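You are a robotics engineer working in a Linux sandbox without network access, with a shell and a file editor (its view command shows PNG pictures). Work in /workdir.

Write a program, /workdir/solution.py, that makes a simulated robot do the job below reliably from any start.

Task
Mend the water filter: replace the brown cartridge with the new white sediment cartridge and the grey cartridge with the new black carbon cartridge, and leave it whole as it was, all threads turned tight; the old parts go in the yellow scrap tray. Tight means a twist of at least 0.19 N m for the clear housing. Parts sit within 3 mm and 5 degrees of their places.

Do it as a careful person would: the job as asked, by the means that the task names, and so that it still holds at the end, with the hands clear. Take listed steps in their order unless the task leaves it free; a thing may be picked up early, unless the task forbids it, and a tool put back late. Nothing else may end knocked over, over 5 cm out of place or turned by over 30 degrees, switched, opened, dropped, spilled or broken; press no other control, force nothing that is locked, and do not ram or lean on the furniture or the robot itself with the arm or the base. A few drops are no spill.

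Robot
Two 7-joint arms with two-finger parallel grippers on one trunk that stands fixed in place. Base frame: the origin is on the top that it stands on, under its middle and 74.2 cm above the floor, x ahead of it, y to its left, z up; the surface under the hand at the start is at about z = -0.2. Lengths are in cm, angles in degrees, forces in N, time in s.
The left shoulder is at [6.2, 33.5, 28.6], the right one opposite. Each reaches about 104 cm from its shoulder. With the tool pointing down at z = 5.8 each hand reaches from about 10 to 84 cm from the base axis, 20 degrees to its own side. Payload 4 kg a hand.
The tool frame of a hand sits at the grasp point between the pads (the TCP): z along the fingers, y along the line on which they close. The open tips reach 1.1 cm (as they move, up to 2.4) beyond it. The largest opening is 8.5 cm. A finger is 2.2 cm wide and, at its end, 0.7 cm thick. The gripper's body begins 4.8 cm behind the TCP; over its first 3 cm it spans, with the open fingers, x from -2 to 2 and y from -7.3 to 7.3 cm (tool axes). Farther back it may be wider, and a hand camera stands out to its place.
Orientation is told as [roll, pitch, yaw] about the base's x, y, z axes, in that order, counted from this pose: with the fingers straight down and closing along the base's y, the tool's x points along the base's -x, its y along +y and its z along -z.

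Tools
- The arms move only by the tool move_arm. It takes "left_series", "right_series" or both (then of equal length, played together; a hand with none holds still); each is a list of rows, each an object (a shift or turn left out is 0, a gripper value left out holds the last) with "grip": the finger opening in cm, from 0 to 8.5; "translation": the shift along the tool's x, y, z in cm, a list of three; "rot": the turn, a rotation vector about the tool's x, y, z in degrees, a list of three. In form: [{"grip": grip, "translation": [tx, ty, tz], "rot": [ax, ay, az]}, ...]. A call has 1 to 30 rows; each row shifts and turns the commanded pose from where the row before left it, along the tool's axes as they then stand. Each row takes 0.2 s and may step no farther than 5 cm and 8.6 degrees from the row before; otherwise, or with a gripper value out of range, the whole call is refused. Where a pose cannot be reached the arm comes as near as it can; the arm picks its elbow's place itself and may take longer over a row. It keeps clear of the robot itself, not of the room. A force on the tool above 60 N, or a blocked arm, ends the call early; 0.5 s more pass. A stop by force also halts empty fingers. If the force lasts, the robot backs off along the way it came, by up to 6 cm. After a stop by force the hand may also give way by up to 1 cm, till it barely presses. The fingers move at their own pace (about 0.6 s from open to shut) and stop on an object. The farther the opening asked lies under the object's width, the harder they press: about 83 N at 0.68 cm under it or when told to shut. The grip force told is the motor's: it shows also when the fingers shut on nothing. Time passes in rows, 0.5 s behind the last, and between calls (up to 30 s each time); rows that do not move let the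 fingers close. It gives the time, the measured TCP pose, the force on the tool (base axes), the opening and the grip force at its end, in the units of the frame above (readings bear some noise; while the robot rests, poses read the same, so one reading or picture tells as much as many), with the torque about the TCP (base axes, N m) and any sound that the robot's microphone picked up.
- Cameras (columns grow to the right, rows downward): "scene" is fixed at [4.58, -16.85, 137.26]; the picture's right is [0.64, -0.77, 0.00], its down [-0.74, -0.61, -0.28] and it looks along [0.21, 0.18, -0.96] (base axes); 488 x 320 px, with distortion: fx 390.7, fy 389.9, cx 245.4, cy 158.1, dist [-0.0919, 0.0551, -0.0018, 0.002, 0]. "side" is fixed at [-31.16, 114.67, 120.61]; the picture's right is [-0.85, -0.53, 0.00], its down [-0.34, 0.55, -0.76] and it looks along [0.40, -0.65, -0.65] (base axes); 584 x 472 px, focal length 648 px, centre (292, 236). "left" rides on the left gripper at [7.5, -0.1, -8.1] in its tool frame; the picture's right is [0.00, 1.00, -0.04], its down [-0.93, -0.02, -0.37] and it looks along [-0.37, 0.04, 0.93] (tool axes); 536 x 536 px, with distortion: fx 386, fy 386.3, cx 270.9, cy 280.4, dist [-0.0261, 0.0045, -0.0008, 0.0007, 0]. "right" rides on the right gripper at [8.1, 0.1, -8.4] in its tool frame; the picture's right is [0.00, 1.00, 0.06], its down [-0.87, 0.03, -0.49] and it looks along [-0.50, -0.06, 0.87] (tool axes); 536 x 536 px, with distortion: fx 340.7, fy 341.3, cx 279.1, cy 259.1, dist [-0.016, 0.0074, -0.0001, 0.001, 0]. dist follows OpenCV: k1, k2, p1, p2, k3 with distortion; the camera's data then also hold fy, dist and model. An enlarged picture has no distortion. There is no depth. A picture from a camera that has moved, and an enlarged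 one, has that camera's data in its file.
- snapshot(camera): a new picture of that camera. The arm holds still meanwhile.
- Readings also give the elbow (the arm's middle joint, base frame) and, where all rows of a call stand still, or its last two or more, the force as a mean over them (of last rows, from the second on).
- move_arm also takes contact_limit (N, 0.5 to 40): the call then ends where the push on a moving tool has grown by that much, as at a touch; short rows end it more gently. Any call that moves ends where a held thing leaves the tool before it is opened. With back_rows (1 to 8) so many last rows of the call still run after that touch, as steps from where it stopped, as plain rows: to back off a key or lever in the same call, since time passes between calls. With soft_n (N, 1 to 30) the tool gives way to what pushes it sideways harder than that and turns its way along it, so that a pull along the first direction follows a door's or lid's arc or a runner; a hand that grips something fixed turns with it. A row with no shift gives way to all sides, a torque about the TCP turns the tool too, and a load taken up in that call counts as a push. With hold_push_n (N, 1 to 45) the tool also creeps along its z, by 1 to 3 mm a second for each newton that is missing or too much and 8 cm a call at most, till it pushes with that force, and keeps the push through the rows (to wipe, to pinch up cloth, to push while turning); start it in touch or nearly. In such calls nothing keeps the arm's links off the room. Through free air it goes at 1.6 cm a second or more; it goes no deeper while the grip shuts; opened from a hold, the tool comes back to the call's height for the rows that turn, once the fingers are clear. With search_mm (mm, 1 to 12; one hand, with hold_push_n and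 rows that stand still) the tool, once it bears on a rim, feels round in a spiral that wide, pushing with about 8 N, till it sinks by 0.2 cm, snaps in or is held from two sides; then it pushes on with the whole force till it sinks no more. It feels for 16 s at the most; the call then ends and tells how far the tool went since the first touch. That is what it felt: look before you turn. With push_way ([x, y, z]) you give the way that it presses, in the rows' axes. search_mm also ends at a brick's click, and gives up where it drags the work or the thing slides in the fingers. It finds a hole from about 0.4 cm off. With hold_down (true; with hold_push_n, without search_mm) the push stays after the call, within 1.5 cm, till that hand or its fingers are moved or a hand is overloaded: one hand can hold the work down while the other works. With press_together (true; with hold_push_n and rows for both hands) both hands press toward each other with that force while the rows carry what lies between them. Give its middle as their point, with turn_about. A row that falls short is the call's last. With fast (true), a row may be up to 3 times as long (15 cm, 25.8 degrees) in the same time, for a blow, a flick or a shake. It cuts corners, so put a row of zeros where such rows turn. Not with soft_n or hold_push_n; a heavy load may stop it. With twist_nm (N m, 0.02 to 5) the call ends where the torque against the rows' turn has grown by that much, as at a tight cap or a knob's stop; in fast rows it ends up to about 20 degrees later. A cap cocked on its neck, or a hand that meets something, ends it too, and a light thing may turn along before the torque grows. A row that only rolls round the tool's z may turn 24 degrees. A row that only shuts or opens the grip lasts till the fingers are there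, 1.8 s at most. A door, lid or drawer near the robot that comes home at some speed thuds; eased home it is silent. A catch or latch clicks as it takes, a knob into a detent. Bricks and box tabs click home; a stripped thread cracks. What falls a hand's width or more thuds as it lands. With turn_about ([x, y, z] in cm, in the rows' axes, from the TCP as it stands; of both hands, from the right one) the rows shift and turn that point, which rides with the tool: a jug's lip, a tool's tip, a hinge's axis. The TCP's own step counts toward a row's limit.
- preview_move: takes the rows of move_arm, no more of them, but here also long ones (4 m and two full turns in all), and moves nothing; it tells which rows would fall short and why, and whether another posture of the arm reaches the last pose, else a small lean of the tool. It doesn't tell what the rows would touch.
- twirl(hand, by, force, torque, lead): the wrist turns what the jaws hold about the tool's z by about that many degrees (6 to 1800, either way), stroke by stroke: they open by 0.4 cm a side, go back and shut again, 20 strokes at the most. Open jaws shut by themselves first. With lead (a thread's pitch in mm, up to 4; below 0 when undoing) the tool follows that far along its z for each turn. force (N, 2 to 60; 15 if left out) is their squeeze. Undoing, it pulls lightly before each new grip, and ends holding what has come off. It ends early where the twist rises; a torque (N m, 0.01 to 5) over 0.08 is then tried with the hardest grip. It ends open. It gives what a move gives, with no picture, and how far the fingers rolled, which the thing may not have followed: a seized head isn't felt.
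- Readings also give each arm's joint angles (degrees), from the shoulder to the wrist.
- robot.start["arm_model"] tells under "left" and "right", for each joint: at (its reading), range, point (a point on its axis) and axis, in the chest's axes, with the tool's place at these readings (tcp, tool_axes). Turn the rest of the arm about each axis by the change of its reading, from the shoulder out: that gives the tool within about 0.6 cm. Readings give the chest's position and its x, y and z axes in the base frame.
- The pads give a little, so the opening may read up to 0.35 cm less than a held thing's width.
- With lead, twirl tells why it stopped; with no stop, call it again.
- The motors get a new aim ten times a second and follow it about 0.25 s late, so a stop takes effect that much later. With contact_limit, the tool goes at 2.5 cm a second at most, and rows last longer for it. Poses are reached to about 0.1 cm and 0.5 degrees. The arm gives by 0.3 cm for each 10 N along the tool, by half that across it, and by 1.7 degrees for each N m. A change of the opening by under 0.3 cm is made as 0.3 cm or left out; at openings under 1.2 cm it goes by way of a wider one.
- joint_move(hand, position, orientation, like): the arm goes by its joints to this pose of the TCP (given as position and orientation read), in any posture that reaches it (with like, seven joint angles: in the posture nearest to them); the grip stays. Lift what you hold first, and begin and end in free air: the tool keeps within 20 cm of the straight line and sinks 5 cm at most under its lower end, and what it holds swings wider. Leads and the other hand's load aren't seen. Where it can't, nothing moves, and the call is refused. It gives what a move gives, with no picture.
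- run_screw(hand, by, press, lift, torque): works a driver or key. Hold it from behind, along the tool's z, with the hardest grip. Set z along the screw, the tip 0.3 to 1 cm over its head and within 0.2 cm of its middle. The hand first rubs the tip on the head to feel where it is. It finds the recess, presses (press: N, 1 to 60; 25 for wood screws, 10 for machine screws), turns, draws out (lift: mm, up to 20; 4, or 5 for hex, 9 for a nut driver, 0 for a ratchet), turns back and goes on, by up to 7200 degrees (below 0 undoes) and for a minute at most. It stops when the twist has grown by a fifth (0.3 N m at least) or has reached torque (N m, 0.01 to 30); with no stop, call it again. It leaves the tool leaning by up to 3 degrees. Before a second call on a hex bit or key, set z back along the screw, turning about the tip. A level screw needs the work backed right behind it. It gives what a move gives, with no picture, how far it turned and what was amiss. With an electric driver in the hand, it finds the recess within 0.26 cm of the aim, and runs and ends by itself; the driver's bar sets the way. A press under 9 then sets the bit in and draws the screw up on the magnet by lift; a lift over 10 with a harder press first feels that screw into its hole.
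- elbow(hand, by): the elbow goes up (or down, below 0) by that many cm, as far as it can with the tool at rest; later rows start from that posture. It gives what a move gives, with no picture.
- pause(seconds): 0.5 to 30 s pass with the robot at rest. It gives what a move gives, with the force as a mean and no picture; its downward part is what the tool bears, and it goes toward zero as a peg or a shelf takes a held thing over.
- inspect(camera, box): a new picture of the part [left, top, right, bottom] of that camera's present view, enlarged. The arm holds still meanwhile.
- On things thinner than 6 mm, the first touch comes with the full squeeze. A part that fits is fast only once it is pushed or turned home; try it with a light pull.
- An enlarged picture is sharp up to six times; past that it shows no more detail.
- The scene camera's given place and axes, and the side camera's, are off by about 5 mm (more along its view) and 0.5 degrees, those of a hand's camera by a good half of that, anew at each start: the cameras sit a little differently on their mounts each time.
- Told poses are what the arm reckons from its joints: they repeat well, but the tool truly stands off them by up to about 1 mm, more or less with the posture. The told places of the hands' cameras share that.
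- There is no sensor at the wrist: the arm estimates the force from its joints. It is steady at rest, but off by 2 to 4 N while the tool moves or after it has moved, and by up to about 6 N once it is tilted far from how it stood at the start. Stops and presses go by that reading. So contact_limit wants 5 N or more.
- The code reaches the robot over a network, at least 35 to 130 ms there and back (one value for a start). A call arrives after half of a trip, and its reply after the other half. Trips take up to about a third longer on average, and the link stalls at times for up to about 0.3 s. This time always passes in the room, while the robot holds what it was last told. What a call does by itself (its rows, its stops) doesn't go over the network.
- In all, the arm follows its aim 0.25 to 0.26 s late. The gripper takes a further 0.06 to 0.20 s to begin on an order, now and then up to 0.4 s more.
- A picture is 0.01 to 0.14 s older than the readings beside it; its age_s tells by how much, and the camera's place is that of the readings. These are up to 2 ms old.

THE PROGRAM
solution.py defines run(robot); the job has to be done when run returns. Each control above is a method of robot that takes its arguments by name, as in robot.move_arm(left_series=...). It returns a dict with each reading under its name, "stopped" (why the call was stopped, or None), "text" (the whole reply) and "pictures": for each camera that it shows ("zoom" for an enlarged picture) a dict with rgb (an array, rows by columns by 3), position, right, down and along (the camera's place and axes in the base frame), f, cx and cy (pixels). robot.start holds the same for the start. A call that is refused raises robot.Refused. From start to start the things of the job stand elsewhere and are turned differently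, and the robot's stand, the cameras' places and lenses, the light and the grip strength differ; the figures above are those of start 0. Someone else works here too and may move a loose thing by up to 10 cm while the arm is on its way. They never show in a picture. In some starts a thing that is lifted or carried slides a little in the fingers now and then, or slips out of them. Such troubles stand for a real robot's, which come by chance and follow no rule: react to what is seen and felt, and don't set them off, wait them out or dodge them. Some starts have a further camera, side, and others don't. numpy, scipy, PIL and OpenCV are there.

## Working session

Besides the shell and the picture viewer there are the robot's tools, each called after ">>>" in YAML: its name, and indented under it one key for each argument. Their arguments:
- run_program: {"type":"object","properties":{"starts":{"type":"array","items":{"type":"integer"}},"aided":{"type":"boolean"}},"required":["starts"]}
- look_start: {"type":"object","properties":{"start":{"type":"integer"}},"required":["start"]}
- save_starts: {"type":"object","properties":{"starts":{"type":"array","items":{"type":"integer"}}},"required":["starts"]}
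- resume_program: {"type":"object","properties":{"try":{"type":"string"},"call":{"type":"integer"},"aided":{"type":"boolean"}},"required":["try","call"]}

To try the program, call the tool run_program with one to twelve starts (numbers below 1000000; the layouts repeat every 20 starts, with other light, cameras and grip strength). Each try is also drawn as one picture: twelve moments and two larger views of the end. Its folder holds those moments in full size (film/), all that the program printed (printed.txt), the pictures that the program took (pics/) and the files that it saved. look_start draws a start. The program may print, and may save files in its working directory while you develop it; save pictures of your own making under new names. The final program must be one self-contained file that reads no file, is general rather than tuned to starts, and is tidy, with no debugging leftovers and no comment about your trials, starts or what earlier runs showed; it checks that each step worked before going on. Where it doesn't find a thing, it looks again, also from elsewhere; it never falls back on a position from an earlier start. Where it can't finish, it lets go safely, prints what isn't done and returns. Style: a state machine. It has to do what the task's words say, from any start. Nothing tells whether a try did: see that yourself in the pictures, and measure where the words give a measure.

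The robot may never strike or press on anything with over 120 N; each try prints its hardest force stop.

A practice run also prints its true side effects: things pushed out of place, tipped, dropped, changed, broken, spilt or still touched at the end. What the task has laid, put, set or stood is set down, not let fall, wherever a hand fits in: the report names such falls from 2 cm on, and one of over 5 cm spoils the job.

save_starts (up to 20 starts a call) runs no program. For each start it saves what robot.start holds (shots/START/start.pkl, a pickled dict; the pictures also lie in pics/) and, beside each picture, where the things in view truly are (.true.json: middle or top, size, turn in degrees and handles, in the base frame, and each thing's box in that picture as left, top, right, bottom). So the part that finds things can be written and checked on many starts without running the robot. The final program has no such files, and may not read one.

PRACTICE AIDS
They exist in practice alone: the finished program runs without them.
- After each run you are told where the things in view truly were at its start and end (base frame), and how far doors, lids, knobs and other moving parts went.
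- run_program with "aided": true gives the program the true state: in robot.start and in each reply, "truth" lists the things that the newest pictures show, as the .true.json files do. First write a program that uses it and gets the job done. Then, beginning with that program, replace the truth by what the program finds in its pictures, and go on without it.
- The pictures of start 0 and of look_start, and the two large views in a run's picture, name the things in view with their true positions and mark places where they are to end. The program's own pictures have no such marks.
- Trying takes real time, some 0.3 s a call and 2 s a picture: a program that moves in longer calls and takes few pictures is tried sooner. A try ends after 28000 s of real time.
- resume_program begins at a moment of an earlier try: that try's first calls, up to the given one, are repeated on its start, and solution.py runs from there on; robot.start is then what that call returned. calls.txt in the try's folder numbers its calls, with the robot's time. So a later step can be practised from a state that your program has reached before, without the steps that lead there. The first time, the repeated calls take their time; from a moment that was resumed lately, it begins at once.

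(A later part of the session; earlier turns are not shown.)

```bash
cd /workdir && cat src/f_plan.py
```

```text
# ---------------------------------------------------------------- planning and moving

BLOCKED = 1000.0    # a cost from which on a pose cannot be used
STEEPEST_LEAN = 70


def crowding(balls, obstacles, margin=2.5):
    """For each pose of a stack of balls, a cost that grows as they come near the obstacles."""
    gaps = np.array([(shape.distance(balls.centres) - balls.radii).min(-1) for shape in obstacles])
    least = gaps.min(0)
    return (np.maximum(margin - gaps, 0) ** 2).sum(0) + np.where(least < 0, BLOCKED, 50 * np.maximum(0.5 - least, 0))


@dataclass
class Grasp:
    arm: Arm
    pose: Pose
    opening: float
    splay: float = 0.0


def open_width(shape):
    return min(2 * shape.radius + 2.0, WIDE_OPEN)


def grasps(part, lean, skew=0, bank=0, aside=0):
    """All poses that hold a part across its axis near one end, the tool leaning against that axis.

    For a lying part in a tight place they may be skewed about the vertical, banked about its axis
    or set aside; it then swivels or rolls into the closing fingers.
    """
    shape = part.shape
    if shape.upright:
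        frames = tool_axes(np.arange(0, 360, 12))
    else:
        level = unit(np.cross(UP, shape.axis))
        ends = (1, -1) if part.kind.reversible else (1,)
        frames = np.array([np.column_stack([np.cross(y, z), y, z])
                           for z in np.outer(ends, -shape.axis) for y in (level, -level)])
    behind = shape.radius - 1.15
    corner = behind * np.cos(np.radians(lean)) + 1.1 * abs(np.sin(np.radians(lean)))
    pivot = shape.centre - frames[..., 2] * (shape.height / 2 - part.kind.bite + corner)
    axes = turn(UP, skew) @ frames @ turn(UP, bank) @ turn(ACROSS, lean)
    return Pose(pivot + axes @ [0, aside, behind - fingertip(2 * shape.radius)], axes)


def grasp_styles(shape, leans):
    """Rows of (cost, lean, skew, bank, aside) for taking a part, the plainest first."""
    if shape.upright:
        return sorted((0.3 * abs(lean), lean, 0, 0, 0) for lean in leans)
    slack = (WIDE_OPEN - open_width(shape)) / 2
    return sorted((60 * (abs(lean) > STEEPEST_LEAN) + 6 * abs(skew) + 9 * abs(bank) + 5 * abs(aside),
                   lean, 14 * skew, 14 * bank, slack * aside)
                  for lean in leans for skew, bank, aside in product((-1, 0, 1), repeat=3))


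def in_hand(part, pose):
    """A part's shape in the tool frame once the fingers have closed on it and centred it."""
    load = part.shape.into(pose)
    axis = unit(load.axis * [1, 0, 1])
    if part.kind.reversible and axis @ (load.centre - UP * fingertip(2 * load.radius) / 2) > 0:
        axis = -axis
    return replace(load, centre=load.centre * [1, 0, 1], axis=axis)


def standing_lean(load):
    """The lean of the tool at which a held part stands upright."""
    return float(np.degrees(np.arctan2(load.axis[0], -load.axis[2])))


def placements(load, feet):
    """Poses that stand a held part on each of these points, or lay it there if it cannot be stood up."""
    lean = standing_lean(load)
    if abs(lean) > STEEPEST_LEAN:
        lean -= 90 * np.sign(lean)
    axes = tool_axes(np.arange(0, 360, 15), lean)
    centres = np.asarray(feet) + UP * replace(load, axis=axes[0] @ load.axis).rise
    return Pose((centres[:, None] - axes @ load.centre).reshape(-1, 3), np.tile(axes, (len(centres), 1, 1)))


class Pilot:
    """Chooses poses that the arms can take without touching anything, and brings them there."""

    def __init__(self, bench, arms):
        self.bench, self.arms = bench, arms
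        self.holder = None      # the arm that is holding the filter down
        self.variety = 0.0      # grows when a step fails, so that it is not tried the same way again
        self.random = np.random.default_rng(0)

    def other(self, arm):
        return self.arms[arm is self.arms[0]]

    def obstacles(self, without=(), ground=None):
        if self.bench.deck is None:
            return [self.bench.ground(LEAFLET_HEIGHT)]
        return self.bench.things(without) + [self.bench.ground(ground)]

    def rest_pose(self, arm):
        """A pose beside the arm's own shoulder, out of the other arm's way."""
        bearings, reaches = arm.sign * np.array([55, 30, 5, -15]), np.array([[24], [24], [24], [32]])
        poses = Pose(at_height(arm.shoulder, 37) + reaches * turn(UP, bearings)[..., 0], tool_axes(bearings + 180))
        costs = crowding(arm.balls(arm.solve(poses), WIDE_OPEN), self.bench.fixtures + [self.bench.ground(0)], 6)
        return poses[int(np.argmin(costs))]

    def parked_body(self, arm):
        """The room that an arm takes up while the other one works."""
        return arm.body if arm is self.holder else arm.balls(arm.solve(self.rest_pose(arm)), WIDE_OPEN)

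    def column_costs(self, arm, poses, opening, foot_level, obstacles, splay=0.0):
        """The cost of each pose and of the way straight up from it, until a foot at that level clears all."""
        rise = max(self.bench.ceiling - foot_level, 3)
        column = np.array([arm.solve(poses.raised(rise * share), splay) for share in (0, 0.2, 0.45, 0.7, 1)])
        costs = BLOCKED * ~arm.reaches(column).all(0)
        for joints in column:
            free = costs < BLOCKED
            if free.any():
                costs[free] = np.maximum(costs[free], crowding(arm.balls(joints[free], opening), obstacles))
        costs += self.variety * self.random.random(len(costs))
        return costs + (np.ptp(column[..., 4:], axis=0).max(-1) / 50) ** 3 + (column[0, :, 6] / 150) ** 4

    def best_placement(self, arm, load, feet, foot_costs, without=()):
        poses = placements(load, feet)
        level = min(foot[2] for foot in feet)
        obstacles = self.obstacles(without, min(level, self.bench.board)) + [self.parked_body(self.other(arm))]
        costs = self.column_costs(arm, poses, 2 * load.radius + 1.5, level, obstacles)
        costs += np.repeat(foot_costs + self.variety * self.random.random(len(feet)), len(costs) // len(feet))
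        if abs(standing_lean(load)) > STEEPEST_LEAN:
            # A part that is laid down needs room at its top end, to be taken from there and stood up.
            laid = load.out_of(poses)
            retakes = Pose(laid.top + UP * 2, tool_axes(np.degrees(np.arctan2(laid.axis[:, 1], laid.axis[:, 0])), 45))
            costs += np.minimum(self.column_costs(arm, retakes, open_width(load), level, obstacles), 50)
        return costs.min(), poses[int(np.argmin(costs))]

    def best_grasp(self, part, arms, leans, targets, without=()):
        """The best grasp for bringing a part to one of the targets, which are points with their costs, or None."""
        feet, foot_costs = targets
        lowest, best = BLOCKED, None
        level = part.shape.centre[2] - part.shape.rise
        beside = part.seat.parts if level_distance(part.shape.centre, self.bench.socket(part.seat)) < 1 else [part]
        for arm in arms if len(feet) else ():
            obstacles = self.obstacles(beside, min(level, self.bench.board)) + [self.parked_body(self.other(arm))]
            for cost, lean, skew, bank, aside in grasp_styles(part.shape, leans):
                cost += 0.1 * level_distance(arm.shoulder, part.shape.centre) + self.variety * self.random.random()
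                if cost >= lowest:
                    continue
                poses, opening = grasps(part, lean, skew, bank, aside), open_width(part.shape) + 2 * abs(aside)
                costs = cost + self.column_costs(arm, poses, opening, level, obstacles)
                if costs.min() < lowest:
                    pose = poses[int(np.argmin(costs))]
                    cost = costs.min() + self.best_placement(arm, in_hand(part, pose), feet, foot_costs, [part, *without])[0]
                    if cost < lowest:
                        lowest, best = cost, Grasp(arm, pose, opening)
        return best

    def way_out(self, part):
        """The way in which to roll or drag a part into the open."""
        shape, things = part.shape, self.bench.things([part])
        ways = turn(UP, np.arange(0, 360, 20))[..., 0]
        cores = shape.core + (ways[:, None] * np.arange(2, 22, 2)[:, None])[:, :, None]
        gaps, room = (np.min([thing.distance(cores + UP * height) for thing in things], (0, 3)) for height in (0, 7))
        passable = np.minimum.accumulate(gaps, 1) > min(shape.radius, shape.height / 2) - 0.3
        merit = (np.minimum(gaps, 6) + np.minimum(room, 11) - np.arange(10) / 4) * passable
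        return ways[int(np.argmax(merit.max(1) + 0.2 * gaps[:, 0]))]

    def best_poke(self, part, leans):
        """The best way of bringing shut fingers to just over the top of a part."""
        shape = part.shape
        leans, yaws = np.array(list(product(leans, range(0, 360, 30)))).T
        axes = tool_axes(yaws, leans)
        poses = Pose(shape.centre + UP * (shape.rise + 1.2) - axes[..., 2] * fingertip(0), axes)
        options = []
        for arm in self.arms:
            obstacles = self.bench.things([part]) + [self.parked_body(self.other(arm))]
            costs = self.column_costs(arm, poses, 0, shape.centre[2], obstacles)
            costs += 0.2 * np.abs(leans) + 0.3 * level_distance(arm.shoulder, shape.centre)
            options.append((costs.min(), Grasp(arm, poses[int(np.argmin(costs))], 0)))
        cost, grasp = min(options, key=lambda option: option[0])
        if cost >= BLOCKED:
            raise Setback(f"no hand can get at the {part.kind.name}")
        return grasp

    def parking_spots(self, arm, part, keep_free):
        """Free points of the bench within the arm's reach, and how unwelcome each is."""
        bench = self.bench
        stretch = np.abs(np.linalg.norm((bench.spots - arm.shoulder)[:, :2], axis=1) - 47)
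        spots, stretch = bench.spots[stretch < 27], stretch[stretch < 27]
        margins = [(shape, 5) for shape in bench.filter_shapes()] + [(shape, 9) for shape in bench.fixtures]
        margins += [(bench.tray, 6)] + [(bench.home(seat.housing), 8) for seat in bench.seats]
        margins += [(other.shape, 8 if other.shape.axis[2] > 0.9 else 20) for other in bench.parts
                    if other is not part and other.place is Place.LOOSE]
        costs = 0.2 * np.linalg.norm(spots - bench.socket(part.seat), axis=1) + 3 * (spots[:, 2] < bench.board - 0.5)
        for shape, margin in margins:
            gap = np.minimum(shape.distance(spots + UP * 1.5), shape.distance(spots + UP * 14)) - part.shape.radius
            costs += 0.4 * np.maximum(margin - gap, 0) ** 2 + BLOCKED * (gap < 1.5)
        hand = Balls(spots[:, None] + np.outer(part.shape.height + np.arange(8, 50, 8), UP), 6.0)
        load = Balls(spots[:, None] + np.outer([1.5, 14], UP), part.shape.radius + 1.5)
        costs += crowding(hand, bench.things([part]), 4) + 0.5 * np.maximum(stretch - 17, 0) ** 2
        costs += np.minimum(crowding(hand, [keep_free], 4) + crowding(load, [keep_free], 1), BLOCKED / 4)
        chosen = []
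        for index in np.argsort(costs):
            if costs[index] < BLOCKED and all(level_distance(spots[index], spots[other]) > 3 for other in chosen):
                chosen.append(index)
            if len(chosen) == 24:
                break
        return spots[chosen], costs[chosen]

    def tray_spots(self, part):
        """Points on the tray's floor, the corners first so that room is left for more."""
        bench, tray = self.bench, self.bench.tray
        room = np.array(tray.size[:2]) / 2 - part.shape.radius - 1.8
        offsets = np.array([(x, y) for x in (-1, 0, 1) for y in (-1, 0, 1)])
        floor = np.full((len(offsets), 1), TRAY_FLOOR - tray.size[2] / 2)
        spots = Pose(tray.centre, tray.axes).carry(np.hstack([offsets * room, floor]))
        others = [other.shape for other in bench.parts if other is not part and other.place in (Place.LOOSE, Place.SCRAPPED)]
        costs = 3.0 * (offsets == 0).sum(1)
        if others:
            costs += crowding(Balls(spots[:, None] + UP * 1.5, part.shape.radius + 0.6), others, 4)
        return spots, costs

    def stroke(self, arm, seat, holder_body):
        """The best stroke for turning a housing with this arm: its cost, the grasp at its middle and its angle."""
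        shape = self.bench.home(seat.housing)
        poses = grasps(replace(seat.housing, shape=shape), 0)
        obstacles = self.obstacles(seat.parts) + [holder_body]
        splays = (0, -20, 20)
        drifted = np.array([arm.solve(poses[0], middle + drift) for middle in splays for drift in splays])
        elbow_costs = crowding(arm.links(drifted), obstacles, 4).reshape(3, 3).max(1)
        splay = splays[np.argmin(elbow_costs)]
        costs = elbow_costs.min() + self.column_costs(arm, poses, 2 * shape.radius + 1.5, shape.foot[2], obstacles)
        options = []
        for half in (6, 5, 4):
            worst = np.max([np.roll(costs, shift) for shift in range(-half, half + 1)], 0) + 5 * (6 - half)
            grasp = Grasp(arm, poses[int(np.argmin(worst))], open_width(shape), splay)
            options.append((worst.min(), grasp, 2 * half * 360 / len(costs)))
        return min(options, key=lambda option: option[0])

    def best_pull(self, arm, part, holder_body):
        """The cost and the grasp with which this arm best pulls a part off its post.

        A stretched arm is too weak for that, unless it splays its elbow and leans its hand.
        """
        obstacles, opening = self.obstacles(part.seat.parts) + [holder_body], open_width(part.shape)
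        lowest, best = BLOCKED, None
        for lean, splay in product((0, 10, -10, 20, -20), (0, 50, -50, 75, -75)):
            poses = grasps(part, lean)
            weakness = np.maximum(CAP_FORCE + 8 - arm.strength(arm.solve(poses, splay)), 0)
            costs = abs(lean) + abs(splay) / 15 + weakness ** 2 / 2
            if costs.min() < lowest:
                costs += self.column_costs(arm, poses, opening, part.shape.top[2] - 2, obstacles, splay)
            if costs.min() < lowest:
                lowest, best = costs.min(), Grasp(arm, poses[int(np.argmin(costs))], opening, splay)
        return lowest, best

    def brace_room(self, arm, pose):
        """The room that an arm needs to press on the deck from this pose; its hand sags as it presses."""
        sagged = pose.turned(turn(unit(np.cross(pose.axes[:, 2], UP)), 5), pose.position)
        return arm.balls(arm.solve(Pose.stack([pose, sagged])), 0)

    def best_brace(self, arm, part):
        """The cost and the pose with which this arm's shut fingers best press on the deck between the seats,
        while the other arm turns the housings or pulls at some other part."""
        bench, deck, worker = self.bench, self.bench.deck, self.other(arm)
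        turning = part.kind is HOUSING
        along, across, tilts = (0, 2.6, (35, 42, 50)) if turning else (0.8 * part.seat.side, 1.2, (28, 34, 40))
        options = []
        for side, skew, tilt, roll in product((-1, 1), range(-45, 46, 15), tilts, (-110, -90, -70, 70, 90, 110)):
            axes = tool_axes(bearing(side * deck.axes[:, 1]) + skew, tilt) @ turn(UP, roll)
            point = deck.position + deck.axes @ (along, side * across, 0) * bench.scale
            options.append(Pose(point + UP * 0.6 - axes[:, 2] * fingertip(0), axes))
        poses = Pose.stack(options)
        housings = [bench.home(seat.housing) for seat in bench.seats if turning]
        costs = self.column_costs(arm, poses.raised(1.0), 0, deck.position[2], self.obstacles() + housings)
        best = (BLOCKED, None)
        for index in np.argsort(costs)[:30]:
            if costs[index] < best[0]:
                body = self.brace_room(arm, poses[index])
                work = [self.stroke(worker, seat, body) for seat in bench.seats] if turning else [self.best_pull(worker, part, body)]
                best = min(best, (costs[index] + sum(cost for cost, *_ in work), poses[index]), key=lambda option: option[0])
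        return best

    def best_holder(self, part):
        """The arm that had best hold the filter down while a part is worked on, and its pose for that."""
        _, pose, arm = min(((*self.best_brace(arm, part), arm) for arm in self.arms), key=lambda option: option[0])
        if pose is None:
            raise Setback("neither hand can hold the filter down")
        return arm, pose

    def aloft(self, arm, pose):
        """The pose, raised until the fingers and their load are over everything on the bench."""
        lowest = pose.position[2] - 2.5
        if arm.load is not None:
            load = arm.load.out_of(pose)
            lowest = min(lowest, load.centre[2] - load.rise)
        return pose.raised(max(self.bench.ceiling - lowest, 0)) if self.bench.deck else pose

    def rise(self, arm):
        goal = self.aloft(arm, arm.pose)
        if goal.position[2] > arm.pose.position[2] + 0.5 and arm.move(goal):
            raise Setback("the hand was stopped on its way up")

    def routes(self, arm, goal, splay):
        """Lists of joint angles that lead to a pose: the plain ones first, then detours with the arm drawn in."""
        start, end, rest = arm.joints, arm.solve(goal, splay), arm.solve(self.rest_pose(arm))
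        onward, inward = self.random.random((2, 60, 7))
        detours = (start + (end - start) * onward) * (1 - inward) + rest * inward
        detours[:, 0], detours[:, 2] = start[0] + (end - start)[0] * onward[:, 0], 0
        for detour, lift in product([[], [rest], *detours[:, None]], (0, 7, 14)):
            stops = [arm.solve(arm.pose.raised(lift)), *detour, arm.solve(goal.raised(lift))] if lift else detour
            yield [start, *filter(arm.reaches, stops), end]

    def travel(self, arm, goal, splay=0.0):
        """Bring a hand to a pose over the bench, by the simplest route on which nothing is in the way."""
        self.rise(arm)
        obstacles = self.obstacles() + [self.other(arm).body]
        best = (np.inf, None)
        for index, route in enumerate(self.routes(arm, goal, splay)):
            samples = np.concatenate([np.linspace(a, b, 20)[1:] for a, b in zip(route, route[1:])])
            cost = crowding(arm.balls(samples, arm.opening, arm.load), obstacles, 2).max() + len(route)
            best = min(best, (cost + 0.3 * self.variety * self.random.random(), route), key=lambda option: option[0])
            if best[0] < 3 + index / 20:
                break
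        cost, route = best
        if cost > max(BLOCKED, crowding(arm.balls(arm.joints, arm.opening, arm.load), obstacles, 2) + 8):
            raise Setback("there is no clear way for the arm")
        for start, end in zip(route, route[1:]):
            arm.swing(start, end)

    def rest(self, arm):
        if arm is self.holder:
            self.holder = None
        goal = self.rest_pose(arm)
        if np.linalg.norm(arm.pose.position - goal.position) > 3:
            self.travel(arm, goal)

    def release(self):
        """Stop holding the filter down; the working arm gets out of the way first."""
        if self.holder:
            self.rest(self.other(self.holder))
            self.rest(self.holder)

    def make_room(self, arm):
        """Free an arm for work: it stops holding the filter, and the other one, if idle, gets out of its way."""
        if self.other(arm) is not self.holder:
            self.rest(self.other(arm))
        if arm is self.holder:
            self.holder = None
            self.rise(arm)
```

```bash
cd /workdir && cat src/h_job.py
```

```text
# ---------------------------------------------------------------- the job

class State(Enum):
    SURVEY = auto()
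    DECIDE = auto()
    RELOCATE = auto()
    FIND = auto()
    STAND = auto()
    FREE = auto()
    UNSCREW = auto()
    UNCAP = auto()
    SCRAP = auto()
    FIT = auto()
    PRESS = auto()
    TIGHTEN = auto()
    CHECK = auto()
    RECOVER = auto()
    GIVE_UP = auto()
    FINISH = auto()
    DONE = auto()


class Job:
    """The state machine. Each step works on one part and hands back to DECIDE, which picks the next."""

    TRIES_PER_STEP = 8

    def __init__(self, robot):
        link = Link(robot)
        self.bench = Bench()
        self.arms = [Arm(link, "left"), Arm(link, "right")]
        self.pilot = Pilot(self.bench, self.arms)
        self.eyes = Eyes(link, self.bench, self.pilot)
        self.fitter = None          # the arm that turns the housings while the other holds the filter
        self.brace_room = None      # the room that the holding arm needs
        self.stroke = None          # the angle by which the wrist turns a housing in one go
        self.part = None
        self.checked = False
        self.moved_apart = set()
        self.tries = Counter()

    def run(self):
        state = State.SURVEY
        while state is not State.DONE:
            state = self.step(state)

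    def step(self, state):
        if state not in (State.DECIDE, State.GIVE_UP):
            self.tries[state, self.part] += 1
            if self.tries[state, self.part] > self.TRIES_PER_STEP * (3 if state in (State.RECOVER, State.STAND, State.FIND) else 1):
                return State.GIVE_UP
            self.pilot.variety = 4.0 * min(self.tries[state, self.part] - 1, 4)
        try:
            return getattr(self, state.name.lower())() or State.DECIDE
        except (Setback, ValueError) as setback:
            print(f"{state.name}: {setback}")
            return State.RECOVER

    # States

    def survey(self):
        self.eyes.survey()
        self.share_out_work()

    def open_steps(self):
        """What is still to do, in order, as pairs of a state and its part."""
        seats, seated = self.bench.seats, Place.SEATED
        steps = [(State.FIND, part) for part in self.bench.parts if part.place is Place.LOST]
        steps += [(State.STAND, part) for part in self.bench.parts if part.place is Place.LOOSE and part.shape.axis[2] < 0.9]
        steps += [(State.UNSCREW, seat.housing) for seat in seats
                  if seat.housing.place is seated and (seat.crooked or not seat.new.place is seat.cap.place is seated)]
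        steps += [(State.UNCAP, seat.cap) for seat in seats if seat.cap.place is seated and seat.new.place is not seated]
        for seat in seats:
            steps += [(State.SCRAP, seat.old)] * (seat.old.place is not Place.SCRAPPED)
            steps += [(State.FIT, seat.new)] * (seat.new.place is not seated)
        for seat in seats:
            steps += [(State.FIT, seat.cap)] * (seat.cap.place is not seated)
            steps += [(State.PRESS, seat.cap)] * (not seat.snapped)
        for seat in seats:
            steps += [(State.FIT, seat.housing)] * (seat.housing.place is not seated)
            steps += [(State.TIGHTEN, seat.housing)] * (not seat.tight)
        return steps

    def decide(self):
        if self.fitter is None:
            return State.SURVEY
        steps = self.open_steps()
        self.checked = self.checked and not steps
        state, self.part = steps[0] if steps else (State.FINISH if self.checked else State.CHECK, None)
        if self.bench.in_doubt:
            state = State.RELOCATE
        braced = state in (State.UNSCREW, State.TIGHTEN) or (state is State.FIT and self.part.kind is HOUSING)
        if self.pilot.holder and not braced:
            self.pilot.make_room(self.pilot.holder)
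        return state

    def relocate(self):
        self.eyes.relocate()

    def find(self):
        self.eyes.search(self.part)

    def stand(self):
        """Stand a part upright where the fitting arm can take it from above."""
        leans = (0, 45, -45, 35, -35, 25, -25, 60, -60, 90, -90, 120, -120)
        grasp = self.pilot.best_grasp(self.part, self.arms, leans, self.parking(self.part))
        if grasp is None:
            return State.FREE
        self.take(self.part, grasp)
        self.park(grasp.arm)
        return State.DECIDE

    def free(self):
        """Make room round a part that no hand can get at: move its neighbour, or nudge it into the open."""
        bench, part = self.bench, self.part
        if part is part.seat.old and bench.in_tray(part):
            part.place = Place.SCRAPPED
            return State.DECIDE
        for other in sorted(bench.parts, key=lambda other: other.shape.distance(part.shape.core).min()):
            near = other.shape.distance(part.shape.core).min() < 3 + other.shape.height
            if other is not part and other.place is Place.LOOSE and near and (part, other) not in self.moved_apart:
                self.moved_apart.add((part, other))
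                self.part = other
                return State.STAND
        grasp, way = self.pilot.best_poke(part, (0, 20, 40, -20)), self.pilot.way_out(part)
        arm = grasp.arm
        self.reach_for(part, replace(grasp, pose=grasp.pose.shifted(-0.5 * way)))
        down = (-UP @ arm.pose.axes).tolist()
        slides = part.shape.upright or abs(way @ part.shape.axis) > 0.9
        arm.press(TOUCH, push_way=down)
        arm.move(arm.pose.shifted(way * (6 if slides else 3)), 0.2, hold_push_n=TOUCH, push_way=down)
        part.place = Place.LOST
        self.pilot.rise(arm)
        return State.DECIDE

    def unscrew(self):
        arm, housing = self.fitter, self.part
        self.take(housing, self.start_of_stroke(housing, -1))
        for turned in np.arange(self.stroke, 2 * THREAD_TURN, self.stroke):
            if arm.roll(-self.stroke, 12, THREAD_PITCH, twist_nm=1.6):
                raise Setback("the housing does not turn")
            if turned > THREAD_TURN + 100:
                start = arm.pose
                if not arm.feel(start.raised(1.2), 0.1):
                    break
                arm.move(start)
            self.change_grip(arm, self.stroke)
        else:
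            raise Setback("the housing does not come off its thread")
        housing.place, housing.seat.turned = Place.HELD, 0.0
        housing.seat.tight = housing.seat.crooked = False
        arm.load.centre[2] -= THREAD_PITCH * THREAD_TURN / 360
        self.park(arm)

    def uncap(self):
        """Pull a cap off; if the fingers keep slipping on it, push it off by pulling at the cartridge under it."""
        pilot, cap, seat = self.pilot, self.part, self.part.seat
        part = seat.old if seat.pulls % 3 == 2 else cap
        holder, _ = pilot.best_holder(part)
        self.hold_filter(holder, part, CAP_FORCE)
        arm = pilot.other(holder)
        _, grasp = pilot.best_pull(arm, part, holder.body)
        if grasp is None:
            raise Setback("the hand cannot get at the cap")
        self.take(part, grasp)
        seat.pulls += 1
        start = arm.pose
        if not arm.pull():
            raise Setback("the cap does not come off")
        if part is cap:
            cap.place = Place.HELD
            self.park(arm)
        else:
            cap.place = Place.LOST
            arm.feel(start, 0.1)
            self.let_go(arm, Place.SEATED)

    def scrap(self):
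        part = self.part
        grasp = self.pilot.best_grasp(part, self.arms, (0, 20, -20, 40, -40), self.pilot.tray_spots(part))
        if grasp is None:
            part.place = Place.LOOSE
            return State.STAND
        arm = grasp.arm
        self.take(part, grasp)
        if arm.feel(arm.pose.raised(2), 0.25):
            raise Setback(f"the {part.kind.name} is stuck")
        part.place = Place.HELD
        for _ in range(3):
            self.lift(arm)
            planned, pose = self.bench.tray.centre, self.placement(arm, self.pilot.tray_spots(part))
            self.eyes.track_tray(self.eyes.approach(arm, self.pilot.aloft(arm, pose)))
            if level_distance(planned, self.bench.tray.centre) < 2:
                break
        self.set_down(arm, self.placement(arm, self.pilot.tray_spots(part)), Place.SCRAPPED)
        return State.DECIDE

    def fit(self):
        """Put a new cartridge, a cap or a housing on its seat."""
        part = self.part
        arms = [self.fitter] if part.kind is HOUSING else self.arms
        grasp = self.pilot.best_grasp(part, arms, (0,), self.seat_spot(part), part.seat.parts)
        if grasp is None and self.pilot.holder:
            self.pilot.release()
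            return State.FIT
        if grasp is None:
            return State.STAND
        arm = grasp.arm
        self.take(part, grasp)
        self.lift(arm)
        arm.link.snapped = False
        self.lower_onto_seat(arm, part)
        if part.kind is HOUSING:
            arm.press(8, 4, search_mm=4)
            part.place = Place.SEATED
            return State.TIGHTEN
        if part.kind is CAP:
            arm.press(15)
            part.seat.snapped = arm.link.snapped
        self.let_go(arm, Place.SEATED)
        return State.DECIDE

    def press(self):
        """Press on a cap with the shut fingers, harder and harder, until it is heard to snap onto its post."""
        cap, grasp = self.part, self.pilot.best_poke(self.part, (0,))
        arm = grasp.arm
        arm.link.snapped = False
        self.reach_for(cap, grasp)
        for _ in range(24):
            if arm.link.snapped or arm.push > CAP_FORCE + 6 or arm.move(arm.pose.raised(-0.3), 0.16):
                break
        cap.seat.snapped = arm.link.snapped or arm.push > CAP_FORCE + 6
        self.pilot.rise(arm)

    def tighten(self):
        """Screw a housing down until it twice running withstands the twist; an early stop means a crossed thread."""
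        arm, housing, seat = self.fitter, self.part, self.part.seat
        if arm.part is not housing:
            self.take(housing, self.start_of_stroke(housing, 1))
        for _ in range(int(1.8 * THREAD_TURN / self.stroke)):
            start, rolled, stopped = arm.pose, 0, False
            while rolled < self.stroke - 8:
                stopped_before, rolled_before = stopped, rolled
                stopped = arm.roll(self.stroke - rolled, 1 if stopped else 2, THREAD_PITCH, twist_nm=TIGHT_TWIST)
                rolled = angle_between(start.axes[:, 0], arm.pose.axes[:, 0]) if stopped else self.stroke
                seat.turned += rolled - rolled_before
                if stopped and "torque" not in stopped:
                    raise Setback("the hand was stopped while turning the housing")
                if stopped and stopped_before and rolled < rolled_before + 5:
                    seat.crooked = seat.turned < THREAD_TURN / 2
                    seat.tight = not seat.crooked
                    self.let_go(arm, Place.SEATED)
                    return
            self.change_grip(arm, -rolled)
        if not arm.feel(arm.pose.raised(1.2), 0.1):
            housing.place = Place.HELD
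        raise Setback("the housing does not get tight")

    def check(self):
        self.eyes.check_result()
        self.checked = True

    def recover(self):
        """Get the hands empty and up, whatever went wrong."""
        for arm in self.arms:
            if arm.part and arm.part.place is Place.SEATED:
                self.let_go(arm, Place.SEATED)
            elif arm.part:
                self.park(arm)
            elif arm is not self.pilot.holder:
                self.pilot.rise(arm)

    def give_up(self):
        for arm in sorted(self.arms, key=lambda arm: arm is self.pilot.holder):
            try:
                if arm.part:
                    arm.feel(arm.pose.raised(self.bench.table - 1 - arm.held.centre[2] + arm.held.rise))
                    self.let_go(arm, Place.LOOSE)
                self.pilot.rest(arm)
            except Setback as setback:
                print(f"GIVE_UP: {setback}")
        steps = [f"{state.name.lower()} the {part.kind.name}" for state, part in self.open_steps()]
        print("Not done: " + (", ".join(steps) or "the last check"))
        return State.DONE

    def finish(self):
        for arm in self.arms:
            self.pilot.rest(arm)
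        print("The filter has its new cartridges and is closed tight; the old ones are in the tray.")
        return State.DONE

    # Handling

    def share_out_work(self):
        """Choose which arm turns the housings and which one holds the filter down."""
        pilot = self.pilot
        pilot.release()
        holder, pose = pilot.best_holder(self.bench.seats[0].housing)
        self.fitter, self.brace_room = pilot.other(holder), pilot.brace_room(holder, pose)

    def parking(self, part):
        holder = self.pilot.holder
        if holder:
            return self.pilot.parking_spots(self.pilot.other(holder), part, holder.body)
        return self.pilot.parking_spots(self.fitter, part, self.brace_room)

    def seat_spot(self, part):
        return [self.bench.home(part).foot], [0.0]

    def placement(self, arm, spots, without=()):
        feet, costs = spots
        cost, pose = self.pilot.best_placement(arm, arm.load, feet, costs, without) if len(feet) else (BLOCKED, None)
        if cost >= BLOCKED and self.pilot.holder:
            self.pilot.release()
            return self.placement(arm, spots, without)
        if cost >= BLOCKED:
            raise Setback(f"there is no room to put the {arm.part.kind.name} down")
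        return pose

    def hold_filter(self, arm, part, force):
        """Press the loose filter onto the board with one hand, for the other to work on a part."""
        pilot = self.pilot
        if pilot.holder is arm and arm.push > force / 2:
            return
        pilot.make_room(arm)
        self.eyes.track_filter(self.eyes.look_at(self.bench.deck.position + UP * 5, 2, [arm]))
        _, pose = pilot.best_brace(arm, part)
        if pose is None:
            self.share_out_work()
            raise Setback("there is no room to hold the filter down")
        arm.grip(0)
        pilot.travel(arm, pilot.aloft(arm, pose))
        if arm.feel(pose.raised(1.2)):
            raise Setback("the holding hand touched something over the deck")
        arm.press(force, int(force / 2.7), push_way=(-UP @ pose.axes).tolist(), soft_n=2, hold_down=True)
        if np.linalg.norm(arm.pose.position - pose.position) > 1.5 or arm.push < force / 2:
            raise Setback("the holding hand does not bear on the deck")
        pilot.holder = arm

    def start_of_stroke(self, housing, way):
        self.hold_filter(self.pilot.other(self.fitter), housing, BRACE_FORCE)
        cost, middle, self.stroke = self.pilot.stroke(self.fitter, housing.seat, self.pilot.holder.body)
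        if cost >= BLOCKED:
            self.share_out_work()
            raise Setback("there is no room to turn the housing")
        angle = way * self.stroke / 2
        pose = middle.pose.turned(turn(UP, angle), middle.pose.position)
        return replace(middle, pose=pose, splay=middle.splay + ELBOW_DRIFT * angle)

    def reach_for(self, part, grasp):
        """Go to a part, see where exactly it is by now, and bring the fingers down to it."""
        arm, pose, planned = grasp.arm, grasp.pose, part.shape
        self.pilot.make_room(arm)
        arm.grip(grasp.opening)
        clear = max(planned.centre[2] + planned.rise + 4.5 - pose.position[2], 3)
        views = self.eyes.approach(arm, pose.raised(clear), grasp.splay)
        if part.place is Place.SEATED:
            self.eyes.track_filter(views)
        else:
            self.eyes.track(part, views)
        shift = part.shape.centre - planned.centre
        if np.linalg.norm(shift) > 1.5 or angle_between(planned.axis, part.shape.axis) > 12:
            raise Setback(f"the {part.kind.name} has moved")
        swivel = 0 if planned.upright else bearing(part.shape.axis) - bearing(planned.axis)
        pose = pose.turned(turn(UP, swivel), planned.centre).shifted(shift)
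        arm.glide(pose.raised(clear - 0.7))
        if arm.feel(pose) and arm.pose.position[2] > pose.position[2] + 0.5:
            raise Setback(f"the fingers touched something on their way to the {part.kind.name}")

    def take(self, part, grasp):
        self.reach_for(part, grasp)
        self.close_fingers(grasp.arm, part)
        if part.place is not Place.SEATED:
            part.place = Place.HELD

    def close_fingers(self, arm, part):
        width = 2 * part.shape.radius
        arm.grip(width - SQUEEZE)
        if not arm.squeezing or abs(arm.opening - width) > 0.55:
            arm.grip(open_width(part.shape))
            if part.place is not Place.SEATED:
                part.place = Place.LOST
            raise Setback(f"the fingers did not get the {part.kind.name}")
        arm.part, arm.load = part, in_hand(part, arm.pose)

    def open_fingers(self, arm, place):
        part = arm.give_up_part(place)
        if place is Place.SEATED:
            part.shape = self.bench.home(part)
        arm.grip(2 * part.shape.radius + 1.5)
        return part

    def let_go(self, arm, place):
        self.open_fingers(arm, place)
        self.pilot.rise(arm)

    def change_grip(self, arm, degrees):
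        """Let go of a housing, turn the wrist back and take hold again."""
        housing = self.open_fingers(arm, Place.SEATED)
        arm.roll(degrees, 12)
        pose = arm.pose
        arm.glide(Pose(at_height(housing.shape.centre, pose.position[2]), tool_axes(bearing(-pose.axes[:, 0]))))
        self.close_fingers(arm, housing)

    def lift(self, arm):
        """Raise the held part over everything and see how it sits in the fingers."""
        self.pilot.rise(arm)
        self.eyes.view(arm)

    def park(self, arm):
        self.lift(arm)
        self.set_down(arm, self.placement(arm, self.parking(arm.part)), Place.LOOSE)

    def set_down(self, arm, pose, place):
        """Carry the held part to where this pose would put it, and lower it until it stands."""
        bench, target = self.bench, arm.load.out_of(pose)
        if level_distance(arm.pose.position, pose.position) > 0.3 or angle_between(arm.pose.axes[:, 0], pose.axes[:, 0]) > 3:
            self.pilot.travel(arm, self.pilot.aloft(arm, pose))
        self.eyes.view(arm)
        pose = aligned(arm.pose, arm.load, target)
        if not (arm.feel(pose.raised(1.3)) or arm.feel(pose.raised(-2), 0.15)):
            raise Setback("the part found nothing to stand on")
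        if self.height_over(arm, target, 1.0) > 1.0:
            bench.spots = bench.spots[np.linalg.norm((bench.spots - target.centre)[:, :2], axis=1) > 6]
            raise Setback("something is in the way of setting the part down")
        self.let_go(arm, place)

    def height_over(self, arm, target, expected):
        """How far the held part is over its target; if that is more than expected, it may have slid."""
        if arm.held.centre[2] - target.centre[2] > expected:
            self.eyes.view(arm)
        return arm.held.centre[2] - target.centre[2]

    def lower_onto_seat(self, arm, part):
        bench = self.bench
        if part.kind is HOUSING:
            grasp = self.start_of_stroke(part, 1)
            tallest, rest, splay, pose = CAP.seat_level + CAP.height, 1.5, grasp.splay, grasp.pose
        else:
            tallest, rest, splay, pose = POST_HEIGHT, 0.7, 0, self.placement(arm, self.seat_spot(part), part.seat.parts)
        entry = (tallest - part.kind.seat_level) * bench.scale
        self.eyes.track_filter(self.eyes.approach(arm, self.pilot.aloft(arm, pose), splay))
        home = bench.home(part)
        pose = aligned(arm.pose, arm.load, home)
        arm.glide(pose.raised(entry + 3))
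        for _ in range(3):
            for height, step in ((entry + 0.8, 0.5), (entry - 0.8, 0.15), (min(1.6, entry - 0.9), 0.5), (-1.2, 0.15)):
                if arm.pose.position[2] > pose.position[2] + height and arm.feel(pose.raised(height), step):
                    break
            if self.height_over(arm, home, rest) < rest:
                return
            arm.press(8, search_mm=4)
            pose = pose.shifted(at_height(arm.pose.position - pose.position, 0))
        raise Setback(f"the {part.kind.name} does not go down onto its seat")


def aligned(pose, load, target):
    """The pose nearest to a given one that puts a held part at the target."""
    held = load.out_of(pose)
    tilt = Rotation.from_rotvec(np.cross(held.axis, target.axis)).as_matrix()
    return pose.turned(tilt, held.centre).shifted(target.centre - held.centre)


def run(robot):
    Job(robot).run()
```

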